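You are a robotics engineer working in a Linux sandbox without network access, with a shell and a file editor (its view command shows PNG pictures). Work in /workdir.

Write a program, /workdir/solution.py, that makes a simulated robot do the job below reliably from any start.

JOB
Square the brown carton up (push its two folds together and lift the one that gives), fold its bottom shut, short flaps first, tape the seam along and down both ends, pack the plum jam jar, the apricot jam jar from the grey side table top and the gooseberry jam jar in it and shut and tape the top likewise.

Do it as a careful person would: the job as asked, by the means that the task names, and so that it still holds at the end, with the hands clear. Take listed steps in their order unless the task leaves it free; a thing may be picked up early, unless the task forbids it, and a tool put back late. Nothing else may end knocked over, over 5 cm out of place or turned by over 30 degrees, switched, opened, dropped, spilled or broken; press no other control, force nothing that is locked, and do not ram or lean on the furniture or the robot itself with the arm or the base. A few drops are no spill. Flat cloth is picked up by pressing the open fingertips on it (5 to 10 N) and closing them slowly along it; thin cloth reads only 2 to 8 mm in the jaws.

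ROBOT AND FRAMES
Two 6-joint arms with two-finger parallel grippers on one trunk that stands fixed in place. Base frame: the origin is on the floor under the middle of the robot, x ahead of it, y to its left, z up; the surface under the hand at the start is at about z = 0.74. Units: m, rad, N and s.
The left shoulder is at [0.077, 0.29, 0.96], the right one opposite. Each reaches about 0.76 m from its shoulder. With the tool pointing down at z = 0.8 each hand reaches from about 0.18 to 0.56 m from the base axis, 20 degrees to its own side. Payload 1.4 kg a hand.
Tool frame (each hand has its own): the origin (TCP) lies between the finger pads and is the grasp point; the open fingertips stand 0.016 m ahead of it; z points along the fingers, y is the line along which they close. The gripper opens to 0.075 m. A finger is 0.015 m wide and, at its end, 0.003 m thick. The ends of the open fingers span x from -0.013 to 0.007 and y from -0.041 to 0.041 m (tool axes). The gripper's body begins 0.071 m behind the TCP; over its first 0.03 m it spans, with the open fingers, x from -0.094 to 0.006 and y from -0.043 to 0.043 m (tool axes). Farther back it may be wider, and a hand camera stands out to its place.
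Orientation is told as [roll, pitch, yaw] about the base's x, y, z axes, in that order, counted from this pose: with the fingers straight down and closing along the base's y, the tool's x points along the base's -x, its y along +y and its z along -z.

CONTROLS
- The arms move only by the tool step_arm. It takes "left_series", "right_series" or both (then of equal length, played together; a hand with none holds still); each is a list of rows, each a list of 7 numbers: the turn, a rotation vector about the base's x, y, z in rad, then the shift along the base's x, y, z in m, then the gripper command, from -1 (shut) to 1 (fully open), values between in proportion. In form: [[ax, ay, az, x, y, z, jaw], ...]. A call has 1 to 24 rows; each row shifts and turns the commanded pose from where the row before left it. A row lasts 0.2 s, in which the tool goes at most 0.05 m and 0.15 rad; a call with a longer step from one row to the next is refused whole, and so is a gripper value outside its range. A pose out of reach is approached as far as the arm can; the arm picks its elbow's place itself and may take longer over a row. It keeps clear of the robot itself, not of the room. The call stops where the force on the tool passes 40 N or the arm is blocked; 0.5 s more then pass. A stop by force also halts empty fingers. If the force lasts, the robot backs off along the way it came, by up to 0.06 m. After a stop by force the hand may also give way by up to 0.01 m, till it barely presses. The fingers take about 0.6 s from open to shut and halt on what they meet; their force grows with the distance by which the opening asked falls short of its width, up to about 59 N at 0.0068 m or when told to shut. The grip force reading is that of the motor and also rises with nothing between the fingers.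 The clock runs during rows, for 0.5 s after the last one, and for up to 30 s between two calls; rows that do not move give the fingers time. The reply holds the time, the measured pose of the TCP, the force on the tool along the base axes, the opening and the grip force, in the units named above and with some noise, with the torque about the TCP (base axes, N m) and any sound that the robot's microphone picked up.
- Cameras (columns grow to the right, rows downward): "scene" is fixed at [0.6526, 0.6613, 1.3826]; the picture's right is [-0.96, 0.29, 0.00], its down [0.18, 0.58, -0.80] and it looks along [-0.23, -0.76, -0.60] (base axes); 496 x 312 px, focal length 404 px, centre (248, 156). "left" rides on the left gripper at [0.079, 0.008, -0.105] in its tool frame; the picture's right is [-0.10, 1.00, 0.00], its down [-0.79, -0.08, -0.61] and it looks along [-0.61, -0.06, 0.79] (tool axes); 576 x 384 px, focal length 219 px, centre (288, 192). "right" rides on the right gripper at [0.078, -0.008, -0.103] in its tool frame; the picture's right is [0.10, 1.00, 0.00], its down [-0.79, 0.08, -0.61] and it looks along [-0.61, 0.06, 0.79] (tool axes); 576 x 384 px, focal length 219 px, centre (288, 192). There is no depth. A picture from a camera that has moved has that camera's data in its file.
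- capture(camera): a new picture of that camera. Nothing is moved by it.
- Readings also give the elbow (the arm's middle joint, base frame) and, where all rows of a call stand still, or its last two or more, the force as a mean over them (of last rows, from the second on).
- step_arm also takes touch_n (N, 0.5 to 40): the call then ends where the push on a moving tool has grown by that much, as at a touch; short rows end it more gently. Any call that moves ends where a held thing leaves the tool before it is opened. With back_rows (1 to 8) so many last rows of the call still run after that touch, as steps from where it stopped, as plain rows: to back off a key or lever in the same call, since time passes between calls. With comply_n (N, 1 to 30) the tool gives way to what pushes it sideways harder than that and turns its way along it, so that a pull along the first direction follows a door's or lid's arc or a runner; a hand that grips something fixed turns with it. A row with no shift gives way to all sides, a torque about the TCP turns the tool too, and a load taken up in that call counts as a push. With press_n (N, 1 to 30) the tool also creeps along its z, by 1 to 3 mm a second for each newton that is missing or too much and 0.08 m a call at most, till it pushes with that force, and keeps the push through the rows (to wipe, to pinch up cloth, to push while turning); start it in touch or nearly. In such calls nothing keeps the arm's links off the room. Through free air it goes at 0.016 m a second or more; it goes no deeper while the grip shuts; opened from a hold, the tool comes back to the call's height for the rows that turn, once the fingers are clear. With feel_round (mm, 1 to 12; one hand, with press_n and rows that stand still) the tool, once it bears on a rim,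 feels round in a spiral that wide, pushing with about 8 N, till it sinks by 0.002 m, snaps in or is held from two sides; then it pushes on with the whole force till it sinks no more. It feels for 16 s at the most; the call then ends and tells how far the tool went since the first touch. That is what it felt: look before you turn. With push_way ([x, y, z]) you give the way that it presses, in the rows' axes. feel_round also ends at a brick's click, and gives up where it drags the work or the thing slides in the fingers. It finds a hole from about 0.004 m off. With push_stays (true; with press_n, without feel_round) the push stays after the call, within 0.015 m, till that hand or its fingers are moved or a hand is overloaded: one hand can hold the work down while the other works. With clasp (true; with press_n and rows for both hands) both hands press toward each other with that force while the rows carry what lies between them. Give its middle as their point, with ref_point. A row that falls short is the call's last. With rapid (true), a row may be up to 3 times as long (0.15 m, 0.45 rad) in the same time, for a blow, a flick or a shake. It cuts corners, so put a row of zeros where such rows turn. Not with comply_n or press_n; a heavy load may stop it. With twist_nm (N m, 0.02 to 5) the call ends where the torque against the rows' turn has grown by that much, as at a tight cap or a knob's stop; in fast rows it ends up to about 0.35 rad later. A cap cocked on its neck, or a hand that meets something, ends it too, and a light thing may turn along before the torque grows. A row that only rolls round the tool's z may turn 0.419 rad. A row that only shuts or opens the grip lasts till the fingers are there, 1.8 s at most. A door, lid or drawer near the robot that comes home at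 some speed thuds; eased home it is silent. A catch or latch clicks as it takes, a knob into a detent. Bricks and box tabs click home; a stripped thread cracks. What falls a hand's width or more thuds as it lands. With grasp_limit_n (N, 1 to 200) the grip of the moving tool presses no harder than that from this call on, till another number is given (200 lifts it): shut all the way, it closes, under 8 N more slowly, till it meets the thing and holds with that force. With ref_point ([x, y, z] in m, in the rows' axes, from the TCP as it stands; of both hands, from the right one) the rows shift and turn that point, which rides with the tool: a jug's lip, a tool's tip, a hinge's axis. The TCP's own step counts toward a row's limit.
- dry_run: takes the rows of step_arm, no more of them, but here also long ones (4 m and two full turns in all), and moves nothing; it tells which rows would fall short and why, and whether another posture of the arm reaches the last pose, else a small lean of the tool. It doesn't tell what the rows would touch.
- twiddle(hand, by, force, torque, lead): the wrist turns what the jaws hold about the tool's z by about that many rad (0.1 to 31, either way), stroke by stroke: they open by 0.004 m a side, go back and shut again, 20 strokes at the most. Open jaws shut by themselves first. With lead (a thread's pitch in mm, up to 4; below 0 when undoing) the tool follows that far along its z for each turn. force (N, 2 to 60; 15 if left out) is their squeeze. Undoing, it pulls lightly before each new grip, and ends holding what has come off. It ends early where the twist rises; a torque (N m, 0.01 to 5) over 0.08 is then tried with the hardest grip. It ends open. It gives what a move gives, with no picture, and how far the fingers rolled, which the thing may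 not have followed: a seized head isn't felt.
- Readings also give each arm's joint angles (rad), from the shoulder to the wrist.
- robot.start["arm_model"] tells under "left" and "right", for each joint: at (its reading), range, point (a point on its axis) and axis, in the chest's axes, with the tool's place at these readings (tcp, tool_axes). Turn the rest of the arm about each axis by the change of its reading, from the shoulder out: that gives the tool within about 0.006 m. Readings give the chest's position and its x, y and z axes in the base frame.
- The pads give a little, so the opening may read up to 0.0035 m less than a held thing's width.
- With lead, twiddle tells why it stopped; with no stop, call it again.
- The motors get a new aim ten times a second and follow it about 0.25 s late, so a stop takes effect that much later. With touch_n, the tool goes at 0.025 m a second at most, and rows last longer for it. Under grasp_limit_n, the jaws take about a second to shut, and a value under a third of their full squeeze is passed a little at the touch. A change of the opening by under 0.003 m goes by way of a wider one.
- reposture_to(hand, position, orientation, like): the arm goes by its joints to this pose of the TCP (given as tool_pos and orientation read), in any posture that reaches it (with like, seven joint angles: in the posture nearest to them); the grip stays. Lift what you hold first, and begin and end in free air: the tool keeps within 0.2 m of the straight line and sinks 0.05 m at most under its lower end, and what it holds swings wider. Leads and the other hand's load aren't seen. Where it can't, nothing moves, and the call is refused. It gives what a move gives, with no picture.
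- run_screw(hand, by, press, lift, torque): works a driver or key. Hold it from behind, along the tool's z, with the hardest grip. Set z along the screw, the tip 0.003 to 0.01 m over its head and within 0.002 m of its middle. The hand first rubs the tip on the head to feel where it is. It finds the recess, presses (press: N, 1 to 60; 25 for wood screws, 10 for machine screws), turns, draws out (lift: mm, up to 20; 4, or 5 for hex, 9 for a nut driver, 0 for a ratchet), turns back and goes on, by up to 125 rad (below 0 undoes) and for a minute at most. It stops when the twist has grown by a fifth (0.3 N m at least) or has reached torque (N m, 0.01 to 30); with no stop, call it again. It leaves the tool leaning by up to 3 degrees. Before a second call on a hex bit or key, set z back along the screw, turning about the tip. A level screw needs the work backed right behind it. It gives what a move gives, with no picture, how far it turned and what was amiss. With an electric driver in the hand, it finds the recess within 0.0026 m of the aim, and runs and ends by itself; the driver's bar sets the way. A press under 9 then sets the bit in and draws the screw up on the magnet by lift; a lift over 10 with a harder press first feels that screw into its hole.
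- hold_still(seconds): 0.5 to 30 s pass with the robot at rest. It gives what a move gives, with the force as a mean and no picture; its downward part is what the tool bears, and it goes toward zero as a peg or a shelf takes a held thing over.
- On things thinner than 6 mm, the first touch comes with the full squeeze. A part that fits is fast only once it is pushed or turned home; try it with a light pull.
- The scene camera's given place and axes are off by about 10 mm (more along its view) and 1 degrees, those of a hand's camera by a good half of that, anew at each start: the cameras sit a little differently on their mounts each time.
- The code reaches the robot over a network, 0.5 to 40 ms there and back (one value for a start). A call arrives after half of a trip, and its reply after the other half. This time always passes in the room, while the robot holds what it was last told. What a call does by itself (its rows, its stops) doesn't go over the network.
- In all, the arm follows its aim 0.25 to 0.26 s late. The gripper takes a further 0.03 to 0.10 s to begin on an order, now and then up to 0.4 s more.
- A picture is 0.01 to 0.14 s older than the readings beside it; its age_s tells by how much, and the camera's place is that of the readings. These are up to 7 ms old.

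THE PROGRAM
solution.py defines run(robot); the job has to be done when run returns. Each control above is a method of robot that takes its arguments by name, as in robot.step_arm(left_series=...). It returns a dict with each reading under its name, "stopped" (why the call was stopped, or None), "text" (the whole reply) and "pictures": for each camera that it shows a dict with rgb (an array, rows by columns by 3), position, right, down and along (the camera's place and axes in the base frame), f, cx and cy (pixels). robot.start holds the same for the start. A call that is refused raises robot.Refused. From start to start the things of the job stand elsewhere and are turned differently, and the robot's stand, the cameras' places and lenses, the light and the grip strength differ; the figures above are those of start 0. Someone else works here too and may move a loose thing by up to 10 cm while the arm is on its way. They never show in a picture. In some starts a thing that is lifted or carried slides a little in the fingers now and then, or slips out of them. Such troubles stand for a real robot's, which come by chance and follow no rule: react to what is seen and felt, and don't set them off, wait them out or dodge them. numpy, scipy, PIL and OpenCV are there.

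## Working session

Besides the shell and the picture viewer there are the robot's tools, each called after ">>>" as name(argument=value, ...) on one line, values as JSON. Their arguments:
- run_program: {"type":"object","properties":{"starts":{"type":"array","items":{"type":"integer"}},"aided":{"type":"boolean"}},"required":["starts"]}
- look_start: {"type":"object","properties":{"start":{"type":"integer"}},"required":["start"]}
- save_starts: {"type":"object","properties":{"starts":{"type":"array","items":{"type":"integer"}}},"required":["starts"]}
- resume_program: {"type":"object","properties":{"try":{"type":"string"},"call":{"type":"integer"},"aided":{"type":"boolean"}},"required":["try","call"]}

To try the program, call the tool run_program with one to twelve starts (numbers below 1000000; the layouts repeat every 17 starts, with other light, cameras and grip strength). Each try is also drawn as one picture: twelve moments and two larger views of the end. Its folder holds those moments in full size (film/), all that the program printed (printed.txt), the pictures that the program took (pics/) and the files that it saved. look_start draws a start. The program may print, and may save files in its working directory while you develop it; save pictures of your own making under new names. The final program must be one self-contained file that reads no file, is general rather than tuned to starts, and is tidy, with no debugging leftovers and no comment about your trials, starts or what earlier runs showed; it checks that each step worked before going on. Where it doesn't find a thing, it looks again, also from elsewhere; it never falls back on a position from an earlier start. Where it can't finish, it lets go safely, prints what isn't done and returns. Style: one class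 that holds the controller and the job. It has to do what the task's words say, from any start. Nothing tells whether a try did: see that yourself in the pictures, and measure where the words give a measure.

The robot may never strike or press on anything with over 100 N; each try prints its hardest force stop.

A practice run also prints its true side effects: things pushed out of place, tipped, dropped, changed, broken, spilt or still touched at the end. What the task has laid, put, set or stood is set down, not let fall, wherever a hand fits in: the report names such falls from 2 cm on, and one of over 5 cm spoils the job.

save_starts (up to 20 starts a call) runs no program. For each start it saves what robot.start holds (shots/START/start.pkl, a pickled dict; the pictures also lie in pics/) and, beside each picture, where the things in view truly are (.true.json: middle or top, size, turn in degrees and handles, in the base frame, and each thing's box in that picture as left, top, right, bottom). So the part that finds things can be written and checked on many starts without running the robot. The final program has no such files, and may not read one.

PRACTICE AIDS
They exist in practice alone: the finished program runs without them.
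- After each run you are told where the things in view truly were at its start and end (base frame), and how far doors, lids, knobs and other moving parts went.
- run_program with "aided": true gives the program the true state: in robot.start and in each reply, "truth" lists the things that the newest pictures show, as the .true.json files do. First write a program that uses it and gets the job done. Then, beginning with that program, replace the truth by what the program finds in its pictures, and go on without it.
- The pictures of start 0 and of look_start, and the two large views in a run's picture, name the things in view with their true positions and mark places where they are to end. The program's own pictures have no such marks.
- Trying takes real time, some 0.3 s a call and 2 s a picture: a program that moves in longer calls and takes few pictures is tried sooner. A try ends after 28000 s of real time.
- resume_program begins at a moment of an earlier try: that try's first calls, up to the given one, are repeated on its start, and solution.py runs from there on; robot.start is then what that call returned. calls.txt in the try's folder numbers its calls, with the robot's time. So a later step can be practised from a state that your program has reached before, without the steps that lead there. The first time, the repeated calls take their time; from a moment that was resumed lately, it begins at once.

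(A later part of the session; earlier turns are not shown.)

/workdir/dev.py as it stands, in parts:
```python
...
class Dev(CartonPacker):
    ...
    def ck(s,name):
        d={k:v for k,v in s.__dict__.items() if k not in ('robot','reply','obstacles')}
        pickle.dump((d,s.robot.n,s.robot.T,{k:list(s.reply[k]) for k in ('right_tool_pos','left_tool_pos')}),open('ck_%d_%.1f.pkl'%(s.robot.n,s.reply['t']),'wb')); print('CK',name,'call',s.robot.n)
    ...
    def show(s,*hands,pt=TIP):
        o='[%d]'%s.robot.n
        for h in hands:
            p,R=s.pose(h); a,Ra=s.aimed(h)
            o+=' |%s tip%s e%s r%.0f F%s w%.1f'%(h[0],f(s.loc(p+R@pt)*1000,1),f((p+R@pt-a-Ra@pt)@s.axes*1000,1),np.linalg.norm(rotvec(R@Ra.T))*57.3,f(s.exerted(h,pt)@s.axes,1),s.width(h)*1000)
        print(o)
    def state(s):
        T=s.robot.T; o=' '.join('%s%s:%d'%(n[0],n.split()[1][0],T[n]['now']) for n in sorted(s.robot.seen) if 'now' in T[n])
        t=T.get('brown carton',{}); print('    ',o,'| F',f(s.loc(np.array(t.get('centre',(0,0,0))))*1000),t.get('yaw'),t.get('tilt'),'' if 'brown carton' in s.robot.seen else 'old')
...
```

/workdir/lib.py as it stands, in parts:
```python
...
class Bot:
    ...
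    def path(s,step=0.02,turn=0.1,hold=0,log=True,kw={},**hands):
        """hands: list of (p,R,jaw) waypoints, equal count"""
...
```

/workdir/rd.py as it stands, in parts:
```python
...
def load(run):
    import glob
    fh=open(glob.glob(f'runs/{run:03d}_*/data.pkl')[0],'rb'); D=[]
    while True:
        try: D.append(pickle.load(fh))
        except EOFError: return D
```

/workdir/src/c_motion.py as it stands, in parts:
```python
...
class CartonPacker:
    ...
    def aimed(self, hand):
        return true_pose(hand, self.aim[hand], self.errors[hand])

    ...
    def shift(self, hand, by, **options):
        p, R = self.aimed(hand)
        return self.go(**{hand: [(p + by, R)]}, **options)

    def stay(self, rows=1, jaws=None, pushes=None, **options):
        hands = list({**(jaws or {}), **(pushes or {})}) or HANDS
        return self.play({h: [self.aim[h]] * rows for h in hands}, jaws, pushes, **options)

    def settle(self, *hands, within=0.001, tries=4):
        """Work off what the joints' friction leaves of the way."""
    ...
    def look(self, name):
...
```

```bash
cd /workdir; cat src/b_things.py; cat src/c_motion.py
```

```text
# ---------------------------------------------------------------- the carton

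LONG, SHORT, DEEP, CARD, FLAP = 0.2, 0.14, 0.096, 0.004, 0.07
FLAT = np.radians(2)


def carton_panels(opening, flaps=None):
    """Panels by name as (origin, axes, low, high), in the frame of the front wall's outer face:
    x along the wall, y toward the top flaps, z into the carton. Flaps are named by wall and end."""
    rise = SHORT * vec(-np.cos(opening), 0, np.sin(opening))
    corners = [vec(-LONG / 2, 0, CARD), vec(LONG / 2, 0, CARD)]
    corners += [corners[1] + rise, corners[0] + rise]
    panels = {}
    for i, wall in enumerate(('front', 'left', 'back', 'right')):
        a, b = corners[i], corners[(i + 1) % 4]
        along, half = unit(b - a), np.linalg.norm(b - a) / 2
        inward = vec(-along[2], 0, along[0])
        panels[wall] = ((a + b) / 2, np.column_stack([along, Y, inward]),
                        vec(-half, -DEEP / 2, -CARD), vec(half, DEEP / 2, 0))
        crease, inset = (DEEP / 2 - CARD, 0.004) if i % 2 else (DEEP / 2, 0.003)
        for end, s in (('bottom', -1), ('top', 1)):
            angle = (flaps or {}).get((wall, end), 0.0)
            out = s * Y * np.cos(angle) + inward * np.sin(angle)
            face = inward * np.cos(angle) - s * Y * np.sin(angle)
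            panels[wall, end] = ((a + b) / 2 + s * crease * Y - inward * CARD / 2, np.column_stack([along, out, face]),
                                 vec(inset - half, 0, -CARD / 2), vec(half - inset, FLAP, CARD / 2))
    return panels


def flat_marks():
    """Points on the rim and the slots of the flat carton's upper layer, with the outward direction at each."""
    def top(u):
        return 2 * CARD + min(LONG / 2 - u, SHORT) * FLAT
    edges = [((-0.24, -0.044), (-0.24, 0.044), -X, False), ((0.1, -0.042), (0.1, 0.042), X, False)]
    for s in (-1, 1):
        edges += [((-0.235, s * 0.118), (-0.045, s * 0.118), s * Y, False),
                  ((-0.237, s * 0.052), (-0.237, s * 0.116), -X, False),
                  ((0.096, s * 0.052), (0.096, s * 0.11), X, False),
                  ((-0.043, s * 0.052), (-0.043, s * 0.116), X, True),
                  ((-0.036, s * 0.052), (-0.036, s * 0.11), -X, True)]
    marks = [((u, v, top(u)), outward, slot) for a, b, outward, slot in edges
             for u, v in np.linspace(a, b, int(np.linalg.norm(np.subtract(a, b)) / 0.005))]
    return [np.array(column) for column in zip(*marks)]


# ---------------------------------------------------------------- pictures

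def project(view, P):
    d = (P - view['place']) @ view['axes']
    return d[..., :2] / np.maximum(d[..., 2:], 1e-3) * view['f'] + view['centre']


def rays(view, pixels):
    d = (np.asarray(pixels, float) - view['centre']) / view['f']
    return np.concatenate([d, np.ones(d.shape[:-1] + (1,))], -1) @ view['axes'].T


def onto_level(view, pixels, height):
    d = rays(view, pixels)
    return view['place'] + d * (height - view['place'][2]) / np.minimum(d[..., 2:], -1e-6)


def sample(image, pixels):
    return map_coordinates(image, [pixels[..., 1] - 0.5, pixels[..., 0] - 0.5], order=1, mode='nearest')


def in_sight(view, pixels, border=4):
    """Which pixels lie in the picture and are not covered by the camera's own hand."""
    u, v = pixels[..., 0], pixels[..., 1]
    rows, columns = view['rgb'].shape[:2]
    seen = (u > border) & (u < columns - border) & (v > border) & (v < rows - border)
    if view['name'] in HANDS:
        spread = np.abs(u - 288) - view['width'] * 750
        seen &= ~((v > 148) & (spread < np.minimum(12 + (v - 148) * 0.85, 115))
                  & ((spread > -14 - (v - 148) * 0.1) | (v > 240)))
    return seen


def edge_normals(view, P, along, outward):
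    """Pixels of points on edges, and the unit normals there that point the outward way."""
    pixels = project(view, P)
    normals = unit(project(view, P + 1e-3 * along) - pixels)[:, ::-1] * (-1, 1)
    return pixels, normals * np.sign(np.sum((project(view, P + 1e-3 * outward) - pixels) * normals, 1))[:, None]


def steepest_drop(image, pixels, normals, reach):
    """Where along each normal the image falls most within reach, and by how much."""
    steps = np.arange(-reach - 1.25, reach + 1.26, 0.25)
    profile = sample(image, pixels[:, None] + steps[:, None] * normals[:, None])
    drop = profile[:, :-8] - profile[:, 8:]
    i, k = np.arange(len(drop)), drop[:, 1:-1].argmax(1) + 1
    bend = np.maximum(2 * drop[i, k] - drop[i, k + 1] - drop[i, k - 1], 1e-6)
    shift = steps[k + 4] + np.clip(0.125 * (drop[i, k + 1] - drop[i, k - 1]) / bend, -0.2, 0.2)
    return pixels + shift[:, None] * normals, drop[i, k]


def softened(residuals, scale):
    """Residuals whose squares grow only slowly beyond scale, so that strays count little."""
    return np.sign(residuals) * np.sqrt(np.log1p((residuals / scale) ** 2))


def fingertip_pixels(views):
    """The two open fingertips, from pictures in which only the background changes."""
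    grey = np.percentile([v['rgb'][125:215, 190:386].astype(np.float32).mean(2) for v in views], 70, axis=0)
    grey = cv2.resize(grey, None, fx=8, fy=8, interpolation=cv2.INTER_CUBIC)
    tips = []
    for left in (0, 98):
        part = grey[:, left * 8:(left + 98) * 8]
        level = (np.percentile(part[-100:], 20) + np.median(part[:160])) / 2
        for _ in range(2):
            labels = cv2.connectedComponents((part < level).astype(np.uint8))[1]
            if not labels[-1].any():
                return None
            rows, columns = np.nonzero(labels == np.bincount(labels[-1][labels[-1] > 0]).argmax())
            row = rows.min()
            column = columns[rows < row + 16].mean()
            if row < 40 or not 30 < column < 750:
                return None
            c = int(column)
            level = (np.percentile(part[row + 30:row + 70, c - 20:c + 20], 10)
                     + np.median(part[row - 40:row - 16, c - 30:c + 30])) / 2
        tips.append((190 + left + (column + 0.5) / 8, 125 + row / 8))
    return np.array(tips)


class Unfinished(Exception):
    """A step of the job could not be done."""


class CartonPacker:
    """Squares, tapes, packs and shuts the carton with two soft arms, their cameras and a tape gun."""

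    def __init__(self, robot):
        self.robot = robot
        self.reply = robot.start
        self.random = np.random.default_rng(0)
        self.errors = {h: ERROR_MEAN.copy() for h in HANDS}
        self.sent = {h: self.read_pose(h) for h in HANDS}
        self.aim = {h: self.joints(h) for h in HANDS}
        self.jaw = {h: 1.0 for h in HANDS}
        self.slack = {h: np.zeros(6) for h in HANDS}
        self.trim = {h: np.zeros(6) for h in HANDS}
        self.push = {h: np.zeros(3) for h in HANDS}
        self.held = {h: None for h in HANDS}
        self.mount = {}
        for h in HANDS:
            (p, R), view = self.read_pose(h), self.raw_view(robot.start, h)
            self.mount[h] = R.T @ (view['place'] - p), R.T @ view['axes']
        self.obstacles = {}
        self.origin, self.axes, self.opening, self.flaps = None, None, FLAT, {}

    # ------------------------------------------------------------ readings

    def read_pose(self, hand):
        R = Rotation.from_euler('xyz', self.reply[hand + '_orientation']).as_matrix() @ np.diag([-1.0, 1, -1])
        return np.array(self.reply[hand + '_tool_pos'], float), R

    def joints(self, hand):
        return solve_arm(hand, *self.read_pose(hand))

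    def pose(self, hand):
        return true_pose(hand, self.joints(hand), self.errors[hand])

    def aimed(self, hand):
        return true_pose(hand, self.aim[hand], self.errors[hand])

    def posture(self, hand, p, R):
        return readings_for(hand, p, R, self.errors[hand])

    def width(self, hand):
        return self.reply[hand + '_width']

    def exerted(self, hand, point=TIP):
        """The force that the hand exerts at a point, from how far its joints give."""
        q = self.joints(hand)
        give = solve_arm(hand, *self.sent[hand]) - q - self.slack[hand] * FRICTION
        levers = np.array([joint_torque(hand, q, axis, point) for axis in np.eye(3)]).T
        noise = STIFFNESS * FRICTION
        return np.linalg.lstsq(levers / noise[:, None], give * STIFFNESS / noise, rcond=None)[0]

    # ------------------------------------------------------------ moving

    def command(self, hand, q, push):
        """The pose to ask for so that the soft joints come to q, given friction, load and push."""
        torque = joint_torque(hand, q, push, TIP)
        if self.held[hand]:
            torque = torque + joint_torque(hand, q, self.held[hand]['weight'] * UP, self.held[hand]['middle'])
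        q = q + self.slack[hand] * FRICTION + self.trim[hand] + torque / STIFFNESS
        return chain(hand, np.clip(q, LIMITS[:, 0] + 0.002, LIMITS[:, 1] - 0.002))[:2]

    def play(self, tracks, jaws=None, pushes=None, **options):
        """Take the hands through postures, one a row. Returns why a call was cut short, or None."""
        count = len(next(iter(tracks.values())))
        rows, poses = {h: [] for h in tracks}, {h: [self.sent[h]] for h in tracks}
        start = dict(self.push)
        self.jaw.update(jaws or {})
        self.push.update(pushes or {})
        for i in range(count):
            goals = {}
            for h, track in tracks.items():
                step = track[i] - self.aim[h]
                self.aim[h] = track[i]
                self.slack[h] = np.clip(self.slack[h] + step / 0.002, -1, 1)
                self.trim[h] = self.trim[h] * np.exp(-np.abs(step) / 0.15)
                p, R = self.command(h, track[i], start[h] + (self.push[h] - start[h]) * (i + 1) / count)
                goals[h] = rotvec(R @ poses[h][-1][1].T), p - poses[h][-1][0]
            parts = int(max(max(np.linalg.norm(a) / 0.148, np.linalg.norm(d) / 0.049) for a, d in goals.values())) + 1
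            for h, (a, d) in goals.items():
                for _ in range(parts):
                    rows[h].append([float(x) for x in (*a / parts, *d / parts, self.jaw[h])])
                    poses[h].append((poses[h][-1][0] + d / parts, turn(a / parts) @ poses[h][-1][1]))
        total = len(next(iter(rows.values())))
        for first in range(0, total, 24):
            self.reply = self.robot.step_arm(**{h + '_series': rows[h][first:first + 24] for h in tracks}, **options)
            why = self.reply['stopped'] or ('out of reach' if 'out of reach' in self.reply['text'] else None)
            for h in tracks:
                self.sent[h] = poses[h][min(first + 24, total)]
                if why:
                    self.sent[h], self.aim[h] = self.read_pose(h), self.joints(h)
                    self.slack[h], self.trim[h], self.push[h] = np.zeros(6), np.zeros(6), np.zeros(3)
            if why:
                return why
        return None

    def go(self, step=0.02, swing=0.1, jaws=None, pushes=None, rest=0, **paths):
        """Move one hand or both along straight pieces through their lists of poses (p, R)."""
        tracks = {h: [] for h in paths}
        now = {h: self.aimed(h) for h in paths}
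        for poses in zip(*paths.values()):
            legs = {h: (p - now[h][0], rotvec(R @ now[h][1].T)) for h, (p, R) in zip(paths, poses)}
            count = int(max(max(np.linalg.norm(d) / step, np.linalg.norm(a) / swing) for d, a in legs.values())) + 1
            share = np.arange(1, count + 1)[:, None] / count
            for (h, (d, a)), pose in zip(legs.items(), poses):
                tracks[h] += list(self.posture(h, now[h][0] + share * d, turn(share * a) @ now[h][1]))
                now[h] = pose
        for h, track in tracks.items():
            if joint_margin(np.array(track)).min() < -0.05:
                raise Unfinished(f'the {h} arm does not reach that far')
            track += track[-1:] * rest
        return self.play(tracks, jaws, pushes)

    def shift(self, hand, by, **options):
        p, R = self.aimed(hand)
        return self.go(**{hand: [(p + by, R)]}, **options)

    def stay(self, rows=1, jaws=None, pushes=None, **options):
        hands = list({**(jaws or {}), **(pushes or {})}) or HANDS
        return self.play({h: [self.aim[h]] * rows for h in hands}, jaws, pushes, **options)

    def settle(self, *hands, within=0.001, tries=4):
        """Work off what the joints' friction leaves of the way."""
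        for _ in range(tries):
            late = [h for h in hands if np.linalg.norm(self.pose(h)[0] - self.aimed(h)[0]) > within]
            if not late:
                return
            for h in late:
                miss = self.aim[h] - self.joints(h)
                way = np.where(np.abs(miss) > 0.001, np.sign(miss), 0)
                onward = way * self.slack[h] > 0.9
                self.trim[h] = np.clip(self.trim[h] + np.where(onward, miss, 0.3 * miss), -0.05, 0.05)
                self.slack[h] = np.where(way == 0, self.slack[h], way)
            self.play({h: [self.aim[h]] for h in late})

    # ------------------------------------------------------------ keeping clear

    def balls(self, hand, q, width=None):
        """Centres and radii of balls round the forearm, the hand and what it holds."""
        width = self.width(hand) if width is None else width
        p, R = true_pose(hand, q, self.errors[hand])
        points = chain(hand, q + self.errors[hand][:6])[2]
        shape = hand_balls(hand, width)
        shape = np.vstack([[(-0.003, s * (width / 2 + 0.002), 0.007, 0.009) for s in (-1, 1)], shape])
        if self.held[hand]:
            shape = np.vstack([shape, self.held[hand]['balls']])
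        elbow, knuckle, wrist = (points[..., i, None, :] for i in (2, 3, 4))
        arm = [elbow + np.linspace(0, 1, 6)[:, None] * (knuckle - elbow), (knuckle + wrist) / 2]
        centres = np.concatenate([p[..., None, :] + shape[:, :3] @ np.swapaxes(R, -1, -2)] + arm, -2)
        return centres, np.r_[shape[:, 3], [0.04] * 6, 0.045]

    def carton_distance(self, P):
        Q = (P - self.origin) @ self.axes
        return np.minimum.reduce([box_distance((Q - origin) @ axes, low, high)
                                  for origin, axes, low, high in carton_panels(self.opening, self.flaps).values()])

    def gaps(self, hand, q, width=None, ignore=(), other=None, tips=True):
        """The free room round the arm at each posture, by obstacle."""
        P, radii = self.balls(hand, q, width)
        if not tips:
            P, radii = P[..., 2:, :], radii[2:]
        trunk = [box_distance(P, vec(-0.06, -0.415, 0.82), vec(0.165, 0.415, 0.86))]
        trunk += [post_distance(P, shoulder(h), 0.06, 1.0) for h in HANDS]
        room = {'table': P[..., 2] - TABLE, 'trunk': np.minimum.reduce(trunk) - 0.02}
        room.update({name: distance(P) for name, distance in self.obstacles.items() if name not in ignore})
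        if self.origin is not None and 'carton' not in ignore:
            room['carton'] = self.carton_distance(P)
        if 'arm' not in ignore:
            centres, sizes = self.balls(OTHER[hand], self.aim[OTHER[hand]] if other is None else other)
            square = np.sum(P * P, -1)[..., None] - 2 * P @ centres.T + np.sum(centres * centres, -1)
            room['arm'] = (np.sqrt(np.maximum(square, 0)) - sizes).min(-1) - 0.02
        return {name: (distance - radii).min(-1) for name, distance in room.items()}

    def room(self, hand, q, **options):
        return np.minimum.reduce(list(self.gaps(hand, q, **options).values()))

    def route(self, hand, goal, width, ignore=()):
        """Postures that lead to the goal through free air, or None."""
        start = self.aim[hand]
        ends = self.gaps(hand, np.array([start, goal]), width, ignore)

        def free(a, b):
            q = np.linspace(a, b, int(np.abs(b - a).max() / 0.04) + 2)
            near = [np.abs(q - end).max(1) * 0.05 - 0.002 for end in (start, goal)]
            return all((gap >= np.minimum(0.025, np.minimum(ends[name][0] + near[0], ends[name][1] + near[1]))).all()
                       for name, gap in self.gaps(hand, q, width, ignore).items())

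        if free(start, goal):
            return [goal]
        trees = [[(start, [])], [(goal, [goal])]]
        for attempt in range(500):
            side, spread = attempt % 2, min(0.15 + attempt / 300, 0.8)
            base = trees[side][self.random.integers(len(trees[side]))][0]
            p, R = true_pose(hand, base, self.errors[hand])
            toward = true_pose(hand, (goal, start)[side], self.errors[hand])
            share = self.random.uniform(0, 0.6)
            p = p + share * (toward[0] - p) + spread * (self.random.normal(size=3) * 0.12 + 0.2 * UP)
            q = base + share * ((goal, start)[side] - base) + spread * 0.4 * self.random.normal(size=6)
            q = self.posture(hand, p, true_pose(hand, q, self.errors[hand])[1])
            if joint_margin(q) < 0.03:
                continue
            links = [next((n for n in sorted(tree, key=lambda n: np.abs(n[0] - q).max())[:2] if free(n[0], q)), None)
                     for tree in trees]
            if links[0] and links[1]:
                return links[0][1] + [q] + links[1][1]
            if links[0]:
                trees[0].append((q, links[0][1] + [q]))
            if links[1]:
                trees[1].append((q, [q] + links[1][1]))
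        return None

    def travel(self, hand, p, R, jaw=None, ignore=(), pace=0.1):
        """Bring a hand to a pose through free air."""
        jaw = self.jaw[hand] if jaw is None else jaw
        width = self.width(hand) if self.held[hand] else max(self.width(hand), (jaw + 1) * 0.0375)
        stops = self.route(hand, self.posture(hand, p, R), width, ignore)
        if stops is None:
            raise Unfinished(f'the {hand} arm finds no free way')
        track = []
        for a, b in zip([self.aim[hand]] + stops, stops):
            track += list(np.linspace(a, b, int(np.abs(b - a).max() / pace) + 2)[1:])
        if len(track) > 2:
            track[-1:] = [0.35 * track[-2] + 0.65 * track[-1], 0.1 * track[-2] + 0.9 * track[-1], track[-1]]
        why = self.play({hand: track}, {hand: jaw})
        if why:
            raise Unfinished(f'the {hand} arm was stopped on its way: {why}')

    def choose(self, hand, p, R, cost, width=0.0, enough=0.02, **options):
        """Of candidates (rows), each a series of poses (columns), the one with most reach and room at least cost."""
        q = self.posture(hand, p, np.broadcast_to(R, p.shape + (3,)))
        margin = joint_margin(q).min(1)
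        score = 2 * np.minimum(margin, 0.3) - cost
        order = [i for i in np.argsort(-score) if margin[i] > 0.03]
        best = (-np.inf, None)
        for first in range(0, len(order), 100):
            batch = np.array(order[first:first + 100])
            if score[batch[0]] + 1 < best[0]:
                break
            room = self.room(hand, q[batch], width=width, **options).min(1)
            total = np.where(room > 0, score[batch] + np.minimum(room / enough, 1), -np.inf)
            best = max(best, (total.max(), batch[total.argmax()]), key=lambda b: b[0])
        return best[1]

    def park(self, hand):
        self.travel(hand, vec(0.27, -0.42 * SIDE[hand], 0.99), frame(-UP, x=-X))

    # ------------------------------------------------------------ looking

    @staticmethod
    def raw_view(reply, name):
        picture = reply['pictures'][name]
        left, _, right = np.linalg.svd(np.column_stack([picture[k] for k in ('right', 'down', 'along')]))
        return {'name': name, 'rgb': np.asarray(picture['rgb']), 'place': np.array(picture['position'], float),
                'axes': left @ right, 'f': picture['f'], 'centre': vec(picture['cx'], picture['cy'])}

    def placed(self, view, errors):
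        """The view with its camera where it truly is, given its arm's errors."""
        p, R = true_pose(view['name'], view['q'], errors)
        place, axes = self.mount[view['name']]
        return {**view, 'place': p + R @ (place + errors[6:9]), 'axes': R @ turn(errors[9:12]) @ axes,
                'f': view['lens'] * (1 + errors[22])}

    def look(self, name):
        if name in HANDS:
            self.play({name: [self.aim[name]]})
        view = self.raw_view(self.robot.capture(camera=name), name)
        colour = cv2.GaussianBlur(view['rgb'].astype(np.float32), (0, 0), 0.5)
        view.update(warm=colour[..., 0] - colour[..., 2], grey=colour.mean(2))
        if name not in HANDS:
            return view
        place, axes = self.mount[name]
        R = view['axes'] @ axes.T
        view.update(q=solve_arm(name, view['place'] - R @ place, R), width=self.width(name), lens=view['f'])
        return self.placed(view, self.errors[name])

    def viewpoints(self, hand, target, distances, count=3000, steep=0.5):
        """Tool poses, in reach and in free air, from which the hand's camera has the target in its clear half."""
        draw = self.random.uniform
        R = leaning(draw(-np.pi, np.pi, count), 1.4 * np.sqrt(draw(0, 1, count)), draw(-np.pi, np.pi, count))
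        sight = spin(R, unit(np.stack([draw(-0.35, -0.15, count), draw(-0.3, 0.3, count), np.ones(count)], 1)))
        p = target - sight * draw(*distances, count)[:, None] - R @ self.mount[hand][0]
        q = self.posture(hand, p, R)
        good = np.nonzero((joint_margin(q) > 0.12) & (sight[:, 2] < -steep))[0][:250]
        good = good[self.room(hand, q[good], width=0.075) > 0.03]
        return p[good], R[good], q[good]

    def flat_edges(self, view, origin, axes, reach):
        """Marks of the flat carton that show in a view: their numbers, where they show and their normals."""
        points, outward, slot = flat_marks()
        pixels, normals = edge_normals(view, origin + points @ axes.T, np.cross(UP, outward) @ axes.T, outward @ axes.T)
        found, drop = steepest_drop(view['warm'], pixels, normals, reach)
        inside, outside = sample(view['warm'], found - 2 * normals), sample(view['grey'], found + 3.5 * normals)
        good = in_sight(view, pixels) & (drop > 0.12 * inside) & (inside > 35) & np.where(slot, reach < 4, outside > 70)
        return np.nonzero(good)[0], (found - 0.55 * normals)[good], normals[good]

    def calibrate(self, views, reaches=(24, 12, 6, 3, 2)):
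        """Fit both arms' errors and the flat carton's place to views of the carton and of the fingertips."""
        points = flat_marks()[0]
        tips = {h: fingertip_pixels([v for v in views if v['name'] == h]) for h in HANDS}
        apexes = np.array([(0.006, -0.0391, 0.016), (0.006, 0.0391, 0.016)])
        mean, spread = np.r_[ERROR_MEAN, ERROR_MEAN, 0, 0, 0], np.r_[ERROR_SPREAD, ERROR_SPREAD, 0.03, 0.03, 0.1]

        def unpack(z):
            x = mean + z * spread
            return {'left': x[:23], 'right': x[23:46]}, self.origin + np.r_[x[46:48], 0], turn(x[48] * UP) @ self.axes

        def misses(z, marks):
            errors, origin, axes = unpack(z)
            return [np.sum((project(self.placed(v, errors[v['name']]), origin + points[i] @ axes.T) - at) * n, 1)
                    for v, (i, at, n) in zip(views, marks)]

        def residuals(z, marks, scale):
            errors, parts = unpack(z)[0], [z, 0.35 * softened(np.concatenate(misses(z, marks)), scale)]
            for h in HANDS:
                view = self.placed(next(v for v in views if v['name'] == h), errors[h])
                p, R = true_pose(h, view['q'], errors[h])
                if tips[h] is not None:
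                    parts.append((project(view, p + apexes @ R.T) - tips[h]).ravel() / 0.3)
            return np.concatenate(parts)

        z = np.zeros(len(mean))
        for reach in reaches:
            errors, origin, axes = unpack(z)
            marks = [self.flat_edges(self.placed(v, errors[v['name']]), origin, axes, reach) for v in views]
            z = least_squares(residuals, z, args=(marks, max(0.5, reach / 6)), max_nfev=6).x
        agreeing = [np.sum(np.abs(m) < 1) for m in misses(z, marks)]
        self.errors, self.origin, self.axes = unpack(z)
        return agreeing

    def survey(self, hand, count):
        """Views of the flat carton from postures as unlike as can be."""
        p, R, q = self.viewpoints(hand, self.origin - 0.07 * self.axes[:, 0], (0.22, 0.36), count=6000)
        taken = [self.aim[hand]]
        for _ in range(count):
            taken.append(q[np.linalg.norm((q[:, None] - taken) * (2, 2, 2, 1.5, 1.5, 0.7), axis=2).min(1).argmax()])
        views = []
        for goal in sorted(taken[1:], key=lambda g: g[5]):
            self.travel(hand, *true_pose(hand, goal, self.errors[hand]), jaw=1.0)
            views.append(self.look(hand))
        return views

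    def refit_flat(self, views, reaches=(20, 10, 5, 3, 2)):
        """Fit the flat carton's place to new views. Returns how many marks agree."""
        points = flat_marks()[0]

        def placed(x):
            return self.origin + np.r_[x[:2], 0], turn(x[2] * UP) @ self.axes

        def misses(x, marks):
            origin, axes = placed(x)
            return np.concatenate([np.sum((project(v, origin + points[i] @ axes.T) - at) * n, 1)
                                   for v, (i, at, n) in zip(views, marks)])

        x = np.zeros(3)
        for reach in reaches:
            marks = [self.flat_edges(v, *placed(x), reach) for v in views]
            x = least_squares(lambda x: np.r_[softened(misses(x, marks), max(0.7, reach / 5)), x / (0.03, 0.03, 0.2)],
                              x, x_scale=(1, 1, 6)).x
        agreeing = np.sum(np.abs(misses(x, marks)) < 1.5)
        self.origin, self.axes = placed(x)
        return agreeing

    def look_at(self, hand, target, distances=(0.2, 0.3), steep=0.6):
        """A view of a target from the handiest place."""
        p, R, q = self.viewpoints(hand, target, distances, steep=steep)
        i = np.linalg.norm(q - self.aim[hand], axis=1).argmin()
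        self.travel(hand, p[i], R[i])
        return self.look(hand)

    def drag_flat(self, by, angle, hand='right'):
        """Slide and turn the flat carton under two open fingertips."""
        middle = self.origin + self.axes @ vec(-0.07, 0, 0.013)
        R = leaning(*grid([0.0], [0.0], np.arange(-3.1, 3.1, 0.1)))
        turns = np.array([np.eye(3)] * 2 + [turn(angle * UP)])
        series = turns @ R[:, None]
        p = middle + np.array([0.035 * UP, 0 * UP, by]) - series @ TIP
        i = self.choose(hand, p, series, 0.3 * np.abs(R[:, :, 1] @ self.axes[:, 1]), width=0.075, tips=False)
        self.travel(hand, p[i, 0], series[i, 0], jaw=1.0)
        self.go(**{hand: [(p[i, 1], series[i, 1])]}, step=0.006)
        self.stay(3, pushes={hand: -5 * UP})
        self.go(**{hand: [(p[i, 2], series[i, 2])]}, step=0.006, swing=0.04, rest=1)
        self.shift(hand, 0.04 * UP, step=0.012, pushes={hand: np.zeros(3)})
        self.origin = middle + by + turn(angle * UP) @ (self.origin - middle)
        self.axes = turn(angle * UP) @ self.axes
```

```bash
cd /workdir; cat dev.py; cat solution.py; cat shots/0/pics/*scene*.true.json | head -c 3000
```

```text
import glob,pickle,os,sys,time,json
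for _f in sorted(glob.glob('/workdir/src/*.py')): exec(compile(open(_f).read(),_f,'exec'))
np.set_printoptions(precision=4,suppress=True,linewidth=170)
def f(v,d=0): return '('+','.join('%.*f'%(d,x+0.) for x in np.round(v,d))+')'
class Spy:
    def __init__(s,robot): s._r=robot; s.start=robot.start; s.Refused=robot.Refused; s.n=0; s.T={}; s.seen=[]; s.note(robot.start)
    def note(s,r):
        if r.get('truth'): s.seen=[t['name'].replace('brown carton ','') for t in r['truth']]; s.T.update(zip(s.seen,r['truth']))
    def __getattr__(s,k):
        def call(**kw):
            r=getattr(s._r,k)(**kw); s.n+=1; s.note(r)
            for l in r['text'].split('\n'):
                if 'out of reach' in l or 'sound' in l or 'heard' in l: print('   [%d] %s'%(s.n,l[:200]))
            if r.get('stopped'): print('   [%d] STOP %s'%(s.n,r['stopped'][:160]))
            return r
        return call
class Dev(CartonPacker):
    def __init__(s,robot):
        spy=Spy(robot); t=robot.start['t']
        if t>0:
            for fn in sorted(glob.glob('/workdir/runs/*/ck_*_%.1f.pkl'%t),reverse=True):
                d,n,T,rp=pickle.load(open(fn,'rb'))
                if np.abs(np.array(rp['right_tool_pos']+rp['left_tool_pos'])-(list(robot.start['right_tool_pos'])+list(robot.start['left_tool_pos']))).max()<0.0015: break
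            else: raise RuntimeError('no checkpoint')
            s.__dict__.update(d); s.robot=spy; spy.n=n; spy.T={**T,**spy.T}; s.reply=robot.start; s.obstacles={}; s.rebuild()
        else: super().__init__(spy)
    def rebuild(s): s.truth_obstacles()
    def ck(s,name):
        d={k:v for k,v in s.__dict__.items() if k not in ('robot','reply','obstacles')}
        pickle.dump((d,s.robot.n,s.robot.T,{k:list(s.reply[k]) for k in ('right_tool_pos','left_tool_pos')}),open('ck_%d_%.1f.pkl'%(s.robot.n,s.reply['t']),'wb')); print('CK',name,'call',s.robot.n)
    def truth_obstacles(s):
        T=s.robot.T
        for n,t in T.items():
            if 'jar' in n: s.obstacles[n]=lambda P,c=np.array(t['centre']):post_distance(P,c,0.026,c[2]+0.031)
        if 'red tape gun' in T and not any(s.held.values()):
            t=T['red tape gun']
            def gun(P,c=vec(*t['centre'][:2],.74),M=turn(UP*np.radians(t['yaw']))):
                Q=(P-c)@M; return np.minimum.reduce([post_distance(Q,vec(0.035,0.007),0.055,0.058),box_distance(Q,vec(-0.153,-0.03,0),vec(0,-0.006,0.048)),box_distance(Q,vec(0.08,-0.062,0),vec(0.154,-0.02,0.056))])
            s.obstacles['gun']=gun
        if 'carton leaflet' in T:
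            t=T['carton leaflet']
            def leaf(P,c=vec(*t['centre'][:2],.74),M=turn(UP*np.radians(t['yaw']))):
                Q=(P-c)@M; return np.maximum.reduce([np.abs(Q[...,0])-0.21,Q[...,2]-0.265,-(Q[...,1]+0.0965)*0.855+Q[...,2]*0.519])
            s.obstacles['leaflet']=leaf
    def truth_flat(s):
        t=s.robot.T['inside']; u=heading(np.radians(t['yaw']+180)); v=np.cross(u,UP)
        return vec(*t['top'][:2],.74)+0.042*v,np.column_stack([u,v,UP])
    def loc(s,p): return (p-s.origin)@s.axes
    def at(s,*a): return s.origin+s.axes@vec(*a)
    def show(s,*hands,pt=TIP):
        o='[%d]'%s.robot.n
        for h in hands:
            p,R=s.pose(h); a,Ra=s.aimed(h)
            o+=' |%s tip%s e%s r%.0f F%s w%.1f'%(h[0],f(s.loc(p+R@pt)*1000,1),f((p+R@pt-a-Ra@pt)@s.axes*1000,1),np.linalg.norm(rotvec(R@Ra.T))*57.3,f(s.exerted(h,pt)@s.axes,1),s.width(h)*1000)
        print(o)
    def state(s):
        T=s.robot.T; o=' '.join('%s%s:%d'%(n[0],n.split()[1][0],T[n]['now']) for n in sorted(s.robot.seen) if 'now' in T[n])
        t=T.get('brown carton',{}); print('    ',o,'| F',f(s.loc(np.array(t.get('centre',(0,0,0))))*1000),t.get('yaw'),t.get('tilt'),'' if 'brown carton' in s.robot.seen else 'old')
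    def begin(s):
        s.truth_obstacles(); s.origin,s.axes=s.truth_flat(); t0=time.time(); views=[]
        s.obstacles['air']=lambda P:P[...,2]-0.8
        s.park('left')
        for h in ('right','left'):
            views+=s.survey(h,8); s.park(h)
        del s.obstacles['air']; t1=time.time(); o,a=s.truth_flat()
        n=s.calibrate(views); print('calib',f(n),'time %.0f %.0f'%(t1-t0,time.time()-t1),'shift',f((s.origin-o)*1000,1),f(rotvec(s.axes@a.T)*1000))
        for h in HANDS: print(h,f(s.errors[h]*1000))
        pickle.dump(views,open('views.pkl','wb'))
import sys; sys.path.insert(0,'/workdir')
from dev import *
def run(robot):
    s=Dev(robot); u,v=s.axes[:,0],s.axes[:,1]
    s.drag_flat(0.05*u+0.04*v,0.0); o=s.origin
    print(s.refit_flat([s.look_at('right',s.at(-0.07,0,0))]),f(s.loc(o)*1000,1)); s.state(); s.truth_obstacles()
    u,v=s.axes[:,0],s.axes[:,1]; av=np.arctan2(v[1],v[0]); h='right'
    au=np.arctan2(u[1],u[0])
    az,ti,ro,vv=grid(au+np.arange(-0.6,0.6,0.1),np.arange(0.3,1.0,0.05),[-1.571,1.571],np.arange(-0.1,0.1,0.02)); R=leaning(az,ti,ro)
    w=0.06; tip=TIP+np.outer(-np.sign(R[:,2,1]),Y)*(w/2+0.0015)
    lead=0.01*np.abs(R[:,:,0]@u)
    E=s.at(-0.24,0,0.005)+vv[:,None]*v-u*lead[:,None]
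    P=np.stack([E-0.008*u+0.03*UP,E-0.008*u,E+0.005*u],1)-spin(R,tip)[:,None]
    i=s.choose(h,P,R[:,None],np.abs(az-au)*0.5+2*np.abs(ti-0.9)+2*np.abs(vv+0.03),width=w,tips=False,ignore=['carton'],enough=0.015); print(f([az[i]-au,ti[i],ro[i],vv[i]],2))
    tip=tip[i]; Rr=R[i]; Pr=P[i]
    s.travel(h,Pr[0],Rr,jaw=w/0.0375-1); h='left'
    az,ti,ro=grid(av+np.arange(-0.5,0.5,0.05),np.arange(0.5,1.2,0.05),[-1.571,1.571]); R=leaning(az,ti,ro)
    lead=0.01*np.abs(R[:,:,0]@v)
    E=s.at(-0.02,-0.114,0.0115)-v*lead[:,None]
    P=np.stack([E-0.008*v+0.03*UP,E-0.008*v,E+0.01*v],1)-(R@TIP)[:,None]
    i=s.choose(h,P,R[:,None],np.abs(az-av)*1.0+np.abs(ti-0.9),tips=False,ignore=['carton'],enough=0.003); print(f([az[i]-av,ti[i],ro[i]],2))
    s.travel(h,P[i,0],R[i],jaw=-1); s.go(left=[(P[i,1],R[i])],step=0.008); s.settle(h,within=0.0007); s.show(h)
    s.shift(h,0.010*v,step=0.002); s.show(h)
    s.shift(h,0.003*v-0.007*UP,step=0.0015); s.stay(3,pushes={h:-5*UP}); s.show(h); s.look(h); s.state()
    h='right'; s.go(right=[(Pr[1],Rr)],step=0.008); s.settle(h,within=0.0007); s.show(h,pt=tip)
    s.shift(h,0.014*u,step=0.002); s.show(h,pt=tip); s.look(h); s.state(); s.ck('hooked')
    p0=s.aimed(h)[0]
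    for a in (6,12,20,30,45):
        an=np.radians(a); s.go(right=[(p0+0.14*((1-np.cos(an))*u+(np.sin(an)-0.035)*UP),Rr)],step=0.004); s.show(h,pt=tip); s.look('left'); s.look('scene'); s.state()
{"time_s": 0.0, "things": [{"name": "brown carton", "centre": [0.425, -0.12, 0.742], "size": [0.2, 0.096, 0.004], "yaw": -135.0, "tilt": 0, "foot_top_z": [0.74, 0.743], "box": [200, 188, 238, 203]}, {"name": "plum jam jar", "centre": [0.693, 0.174, 0.771], "size": [0.051, 0.051, 0.062], "yaw": -81.0, "tilt": 0, "foot_top_z": [0.74, 0.802], "box": [120, 266, 155, 311]}, {"name": "brown carton inside", "top": [0.395, -0.09, 0.813], "size": [0.188, 0.128], "yaw": -135.0}, {"name": "apricot jam jar", "centre": [0.568, 0.063, 0.771], "size": [0.051, 0.051, 0.062], "yaw": 64.0, "tilt": 0, "foot_top_z": [0.74, 0.802], "box": [183, 208, 210, 247]}, {"name": "gooseberry jam jar", "centre": [0.657, -0.061, 0.771], "size": [0.051, 0.051, 0.062], "yaw": 150.0, "tilt": 0, "foot_top_z": [0.74, 0.802], "box": [132, 179, 159, 214]}, {"name": "brown carton back bottom flap", "centre": [0.267, -0.159, 0.751], "handles": [[0.225, -0.162, 0.751]], "moves": "turns", "axis": [-0.71, -0.7, 0.0], "pivot": [0.292, -0.184, 0.751], "now": 0.0, "shut_open": [90.0, 0.0], "box": [265, 128, 318, 174]}, {"name": "brown carton back wall", "centre": [0.326, -0.218, 0.751], "moves": "turns", "axis": [-0.7, 0.71, 0.0], "pivot": [0.255, -0.289, 0.749], "now": 178.0, "shut_open": [90.0, 0.0], "box": [230, 119, 295, 166]}, {"name": "brown carton front bottom flap", "centre": [0.366, -0.06, 0.742], "handles": [[0.37, -0.018, 0.742]], "moves": "turns", "axis": [0.71, 0.7, 0.0], "pivot": [0.391, -0.086, 0.742], "now": 0.0, "shut_open": [90.0, 0.0], "box": [238, 164, 299, 212]}, {"name": "brown carton left bottom flap",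 "centre": [0.39, -0.042, 0.748], "handles": [[0.355, -0.038, 0.749]], "moves": "turns", "axis": [-0.71, -0.7, 0.03], "pivot": [0.415, -0.067, 0.748], "now": 0.0, "shut_open": [90.0, 0.0], "box": [236, 166, 288, 211]}, {"name": "brown carton left wall", "centre": [0.446, -0.099, 0.748], "moves": "turns", "axis": [-0.7, 0.71, 0.0], "pivot": [0.397, -0.148, 0.749], "now": 2.0, "shut_open": [90.0, 0.0], "box": [202, 155, 263, 201]}, {"name": "brown carton back top flap", "centre": [0.385, -0.278, 0.751], "handles": [[0.404, -0.297, 0.751]], "moves": "turns", "axis": [0.71, 0.7, 0.0], "pivot": [0.36, -0.252, 0.751], "now": 0.0, "shut_open": [90.0, 0.0], "box": [208, 114, 264, 154]}, {"name": "brown carton front top flap", "centre": [0.484, -0.179, 0.742], "handles": [[0.503, -0.199, 0.742]], "moves": "turns", "axis": [-0.71, -0.7, 0.0], "pivot": [0.459, -0.154, 0.742], "now": 0.0, "shut_open": [90.0, 0.0], "box": [177, 148, 230, 188]}, {"name": "brown carton left top flap", "centre": [0.503, -0.155, 0.748], "handles": [[0.522, -0.175, 0.748]], "moves": "turns", "axis": [0.71, 0.7, -0.03], "pivot": [0.478, -0.13, 0.748], "now": 0.0, "shut_open": [90.0, 0.0], "box": [178, 148, 231, 187]}, {"name": "red tape gun", "centre": [0.247, -0.416, 0.769], "size": [0.307, 0.125, 0.058], "yaw": -40.0, "tilt": 0, "foot_top_z": [0.74, 0.798], "handles": [[0.164, -0.369, 0.769]], "box": [229, 
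```

View /workdir/start0/pics/000_scene.png

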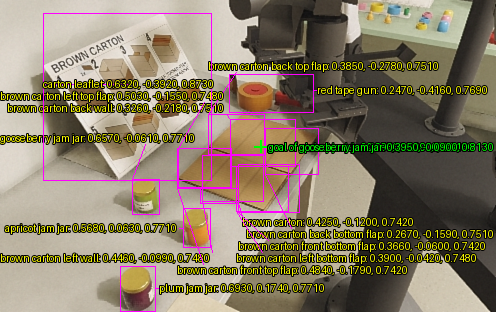

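```bash
cd /workdir; ls runs; ls runs/019_start0 runs/019_start0/*; cat runs/019_start0/printed.txt; cat mont.py; python3 -c "
import json
d=json.load(open('shots/0/pics/000_scene.true.json'))
for t in d['things'][13:]: print(t)
"; ls shots/0/pics
```

```text
002_start0
003_start0
004_start0
005_start0
006_start0
007_start2
008_start2
009_start2
010_start0
011_start0
012_start2
013_start0
013_start8
014_start0
015_start0
016_start0
017_start0
018_start0
019_start0
runs/019_start0/calls.txt
runs/019_start0/ck_80_136.2.pkl
runs/019_start0/film.png
runs/019_start0/printed.txt
runs/019_start0/solution.py

runs/019_start0:
calls.txt
ck_80_136.2.pkl
film
film.png
pics
printed.txt
solution.py

runs/019_start0/film:
00_96s.png
01_103s.png
02_108s.png
03_116s.png
04_122s.png
05_129s.png
06_138s.png
07_140s.png
08_143s.png
09_146s.png
10_149s.png
11_149s.png

runs/019_start0/pics:
081_right.json
081_right.png
094_left.json
094_left.png
102_right.json
102_right.png
105_left.json
105_left.png
106_scene.json
106_scene.png
109_left.json
109_left.png
110_scene.json
110_scene.png
113_left.json
113_left.png
114_scene.json
114_scene.png
117_left.json
117_left.png
118_scene.json
118_scene.png
121_left.json
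121_left.png
122_scene.json
122_scene.png
106 (13.1,13.2,0.0)
     bb:0 bt:0 bw:178 fb:0 ft:0 lb:0 lt:0 lw:2 | F (-6,7,2) -135.0 0 
(0.10,0.55,1.57,0.04)
(0.00,0.90,-1.57)
[68] |l tip(-19.3,-122.0,11.7) e(0.7,0.1,0.2) r0 F(-0.1,0.3,-0.3) w0.0
[69] |l tip(-19.2,-111.4,10.1) e(0.8,0.8,-1.3) r1 F(0.2,-1.5,0.9) w0.0
[71] |l tip(-21.0,-108.0,4.4) e(-1.0,1.2,0.1) r0 F(0.4,-2.5,-3.2) w0.0
     bb:0 bt:0 bw:178 fb:0 ft:0 lb:0 lt:0 lw:2 rb:0 | F (-6,12,2) -136.0 0 
[77] |r tip(-249.1,40.7,4.9) e(-0.1,0.7,-0.1) r0 F(-0.7,0.1,1.3) w60.0
[78] |r tip(-241.2,41.2,3.9) e(-6.1,1.3,-1.1) r1 F(1.6,-0.4,-1.2) w60.1
     bb:0 bt:0 bw:178 fb:0 ft:0 lb:0 lw:2 rb:0 rt:0 rw:2 | F (-6,12,2) -136.0 0 
CK hooked call 80
[81] |r tip(-240.8,41.2,11.8) e(-6.5,1.3,-2.9) r2 F(1.7,-0.3,-0.1) w60.1
     bb:0 bt:0 bw:175 fb:0 ft:0 lb:0 lw:4 rb:0 rt:0 rw:4 | F (-6,12,3) -136.0 1 
[85] |r tip(-240.4,39.8,25.6) e(-8.4,-0.1,-3.6) r2 F(1.9,-0.2,0.3) w60.2
     bb:0 bt:0 bw:174 fb:0 ft:0 lb:0 lw:5 rb:0 rt:0 rw:5 | F (-6,12,12) -136.0 5 
[89] |r tip(-238.0,38.9,41.9) e(-11.4,-1.0,-6.1) r3 F(2.5,-0.2,1.2) w60.2
     bb:0 bt:0 bw:173 fb:0 ft:0 lb:0 lw:6 rb:0 rt:0 rw:6 | F (-5,11,22) -135.0 10 
[93] |r tip(-230.7,39.9,62.4) e(-14.4,0.0,-7.7) r4 F(2.8,-0.6,1.9) w60.2
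     bb:0 bt:0 bw:173 fb:0 ft:0 lb:0 lw:6 rb:0 rt:0 rw:6 | F (2,7,39) -133.0 18 
[97] |r tip(-211.1,46.1,92.3) e(-17.0,6.2,-6.8) r4 F(4.5,-1.5,-0.9) w60.2
     bb:0 bt:0 bw:173 fb:0 ft:0 lb:0 lw:6 rb:0 rt:0 rw:6 | F (18,-5,64) -127.0 32 
import sys
from PIL import Image, ImageDraw
def mont(files,out,cols=2,scale=1.0,crop=None):
    ims=[Image.open(f).convert('RGB') for f in files]
    if crop: ims=[i.crop(crop) for i in ims]
    ims=[i.resize((int(i.width*scale),int(i.height*scale)),Image.LANCZOS) for i in ims]
    w=max(i.width for i in ims);h=max(i.height for i in ims)
    rows=(len(ims)+cols-1)//cols
    W=Image.new('RGB',(w*cols,h*rows))
    for k,i in enumerate(ims):
        ImageDraw.Draw(i).text((3,3),files[k].split('/')[-1],fill=(255,0,255))
        W.paste(i,((k%cols)*w,(k//cols)*h))
    W.save(out)
if __name__=='__main__':
    crop=None
    a=sys.argv[1:]
    if a[0].startswith('crop='): crop=tuple(int(x) for x in a.pop(0)[5:].split(','))
    mont(a[2:],'v/m.png',int(a[0]),float(a[1]),crop)
{'name': 'red tape gun', 'centre': [0.247, -0.416, 0.769], 'size': [0.307, 0.125, 0.058], 'yaw': -40.0, 'tilt': 0, 'foot_top_z': [0.74, 0.798], 'handles': [[0.164, -0.369, 0.769]], 'box': [229, 74, 313, 112]}
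{'name': 'carton leaflet', 'centre': [0.632, -0.392, 0.873], 'size': [0.42, 0.193, 0.265], 'yaw': -135.0, 'tilt': 0, 'foot_top_z': [0.74, 1.005], 'box': [43, 13, 211, 180]}
000_left.json
000_left.png
000_left.true.json
000_right.json
000_right.png
000_right.true.json
000_scene.json
000_scene.png
000_scene.true.json
```

```bash
cd /workdir; cat > solution.py <<'EOF'
import sys; sys.path.insert(0,'/workdir')
from dev import *
def run(robot):
    s=Dev(robot); u,v=s.axes[:,0],s.axes[:,1]; h='right'
    p,R=s.aimed(h); w=0.06; tip=TIP-np.sign(R[2,1])*Y*(w/2+0.0015)
    s.shift(h,-0.02*u+0.004*UP,step=0.005); s.shift(h,-0.125*v,step=0.015); s.shift(h,-0.0045*UP); s.settle(h,within=0.0007); s.show(h,pt=tip)
    s.shift(h,0.022*u,step=0.002); s.show(h,pt=tip)
    p0=s.aimed(h)[0]
    def arc(a): an=np.radians(a); return (p0+0.14*((1-np.cos(an))*u+(np.sin(an)-0.035)*UP),R)
    def rep(): s.show(h,pt=tip); s.look('scene'); s.state()
    for a in (6,12,20,30,45):
        s.go(right=[arc(a)],step=0.004); rep()
    s.ck('45')
    for a in (30,20,10):
        s.go(right=[arc(a)],step=0.008); rep()
EOF
```

```text
(no output)
```

>>> resume_program(try="019_start0", call=80, aided=true)

```text
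start 0: the program crashed; ended at 136 s after 0 calls; force stops 0; side effects: jam carton right is still touched; jam carton front bottom is still touched; picture: runs/020_start0/film.png
truly, at the start (base frame, m): brown carton middle [0.425, -0.12, 0.742], turned -135.0 degrees; plum jam jar middle [0.693, 0.174, 0.771], turned -81.0 degrees; brown carton inside top [0.395, -0.09, 0.813], turned -135.0 degrees; apricot jam jar middle [0.568, 0.063, 0.771], turned 64.0 degrees; gooseberry jam jar middle [0.657, -0.061, 0.771], turned 150.0 degrees; brown carton back bottom flap middle [0.267, -0.159, 0.751], turned to 0.0 degrees (shut 90.0, open 0.0); brown carton back wall middle [0.326, -0.218, 0.751], turned to 178.0 degrees (shut 90.0, open 0.0); brown carton front bottom flap middle [0.366, -0.06, 0.742], turned to 0.0 degrees (shut 90.0, open 0.0); brown carton left bottom flap middle [0.39, -0.042, 0.748], turned to 0.0 degrees (shut 90.0, open 0.0); brown carton left wall middle [0.446, -0.099, 0.748], turned to 2.0 degrees (shut 90.0, open 0.0); brown carton back top flap middle [0.385, -0.278, 0.751], turned to 0.0 degrees (shut 90.0, open 0.0); brown carton front top flap middle [0.484, -0.179, 0.742], turned to 0.0 degrees (shut 90.0, open 0.0); brown carton left top flap middle [0.503, -0.155, 0.748], turned to 0.0 degrees (shut 90.0, open 0.0); red tape gun middle [0.247, -0.416, 0.769], turned -40.0 degrees; carton leaflet middle [0.632, -0.392, 0.873], turned -135.0 degrees
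truly, at the end (base frame, m): brown carton middle [0.472, -0.117, 0.742], turned -136.0 degrees; plum jam jar middle [0.693, 0.174, 0.771], turned -81.0 degrees; brown carton inside top [0.443, -0.087, 0.813], turned -136.0 degrees; apricot jam jar middle [0.568, 0.063, 0.771], turned 64.0 degrees; gooseberry jam jar middle [0.657, -0.061, 0.771], turned 150.0 degrees; brown carton front bottom flap middle [0.414, -0.057, 0.742], turned to -0.0 degrees (shut 90.0, open 0.0); brown carton right wall middle [0.351, -0.236, 0.744], turned to 2.0 degrees (shut 90.0, open 0.0); brown carton left bottom flap middle [0.438, -0.039, 0.748], turned to 0.4 degrees (shut 90.0, open 0.0); brown carton right top flap middle [0.407, -0.293, 0.744], turned to -0.0 degrees (shut 90.0, open 0.0); brown carton back wall middle [0.372, -0.215, 0.751], turned to 178.0 degrees (shut 90.0, open 0.0); brown carton back top flap middle [0.431, -0.275, 0.751], turned to 0.0 degrees (shut 90.0, open 0.0); brown carton back bottom flap middle [0.314, -0.155, 0.751], turned to 0.0 degrees (shut 90.0, open 0.0); brown carton right bottom flap middle [0.295, -0.179, 0.744], turned to -0.0 degrees (shut 90.0, open 0.0); brown carton left wall middle [0.494, -0.096, 0.748], turned to 2.0 degrees (shut 90.0, open 0.0); red tape gun middle [0.247, -0.416, 0.769], turned -40.0 degrees; brown carton front top flap middle [0.531, -0.177, 0.742], turned to 0.1 degrees (shut 90.0, open 0.0)
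truly, parts that move: brown carton back bottom flap turns from 90 (shut) to 0 (open) degrees: 0 at the start, 0 to 0 on the way, 0 at the end; brown carton back wall turns from 90 (shut) to 0 (open) degrees: 178 at the start, 178 to 178 on the way, 178 at the end; brown carton front bottom flap turns from 90 (shut) to 0 (open) degrees: 0 at the start, 0 to 0 on the way, -0 at the end; brown carton left bottom flap turns from 90 (shut) to 0 (open) degrees: 0 at the start, 0 to 0.4 on the way, 0.4 at the end; brown carton left wall turns from 90 (shut) to 0 (open) degrees: 2 at the start, 2 to 2 on the way, 2 at the end; brown carton back top flap turns from 90 (shut) to 0 (open) degrees: 0 at the start, 0 to 0 on the way, 0 at the end; brown carton front top flap turns from 90 (shut) to 0 (open) degrees: 0 at the start, 0 to 0.1 on the way, 0.1 at the end; brown carton left top flap turns from 90 (shut) to 0 (open) degrees: 0 at the start, 0 to 0 on the way, 0 at the end
Traceback (most recent call last):
  File "solution.py", line 4, in run
    s=Dev(robot); u,v=s.axes[:,0],s.axes[:,1]; h='right'
  File "/workdir/dev.py", line 24, in __init__
    else: raise RuntimeError('no checkpoint')
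          ^^^^^^^^^^^^^^^^^^^^^^^^^^^^^^^^^^^
RuntimeError: no checkpoint
```

```bash
cd /workdir; sed -n 76,84p runs/019_start0/calls.txt | cut -c1-200; tail -3 runs/020_start0/calls.txt | cut -c1-200
```

```text
76 132.8 s step_arm
77 133.5 s step_arm
78 135.5 s step_arm
79 136.2 s step_arm
80 136.3 s capture
81 137.4 s step_arm
82 138.2 s step_arm
83 138.2 s capture
84 138.2 s capture
78 135.5 s step_arm
79 136.2 s step_arm
80 136.3 s capture
```

```bash
cd /workdir; python3 - <<'EOF'
s=open('dev.py').read()
s=s.replace("    def ck(s,name):\n","    def ck(s,name):\n        s.stay(1)\n")
open('dev.py','w').write(s)
s=open('solution.py').read()
s=s.replace("h='right'\n","h='right'; s.robot.n-=1\n",1)
open('solution.py','w').write(s)
EOF
```

```text
(no output)
```

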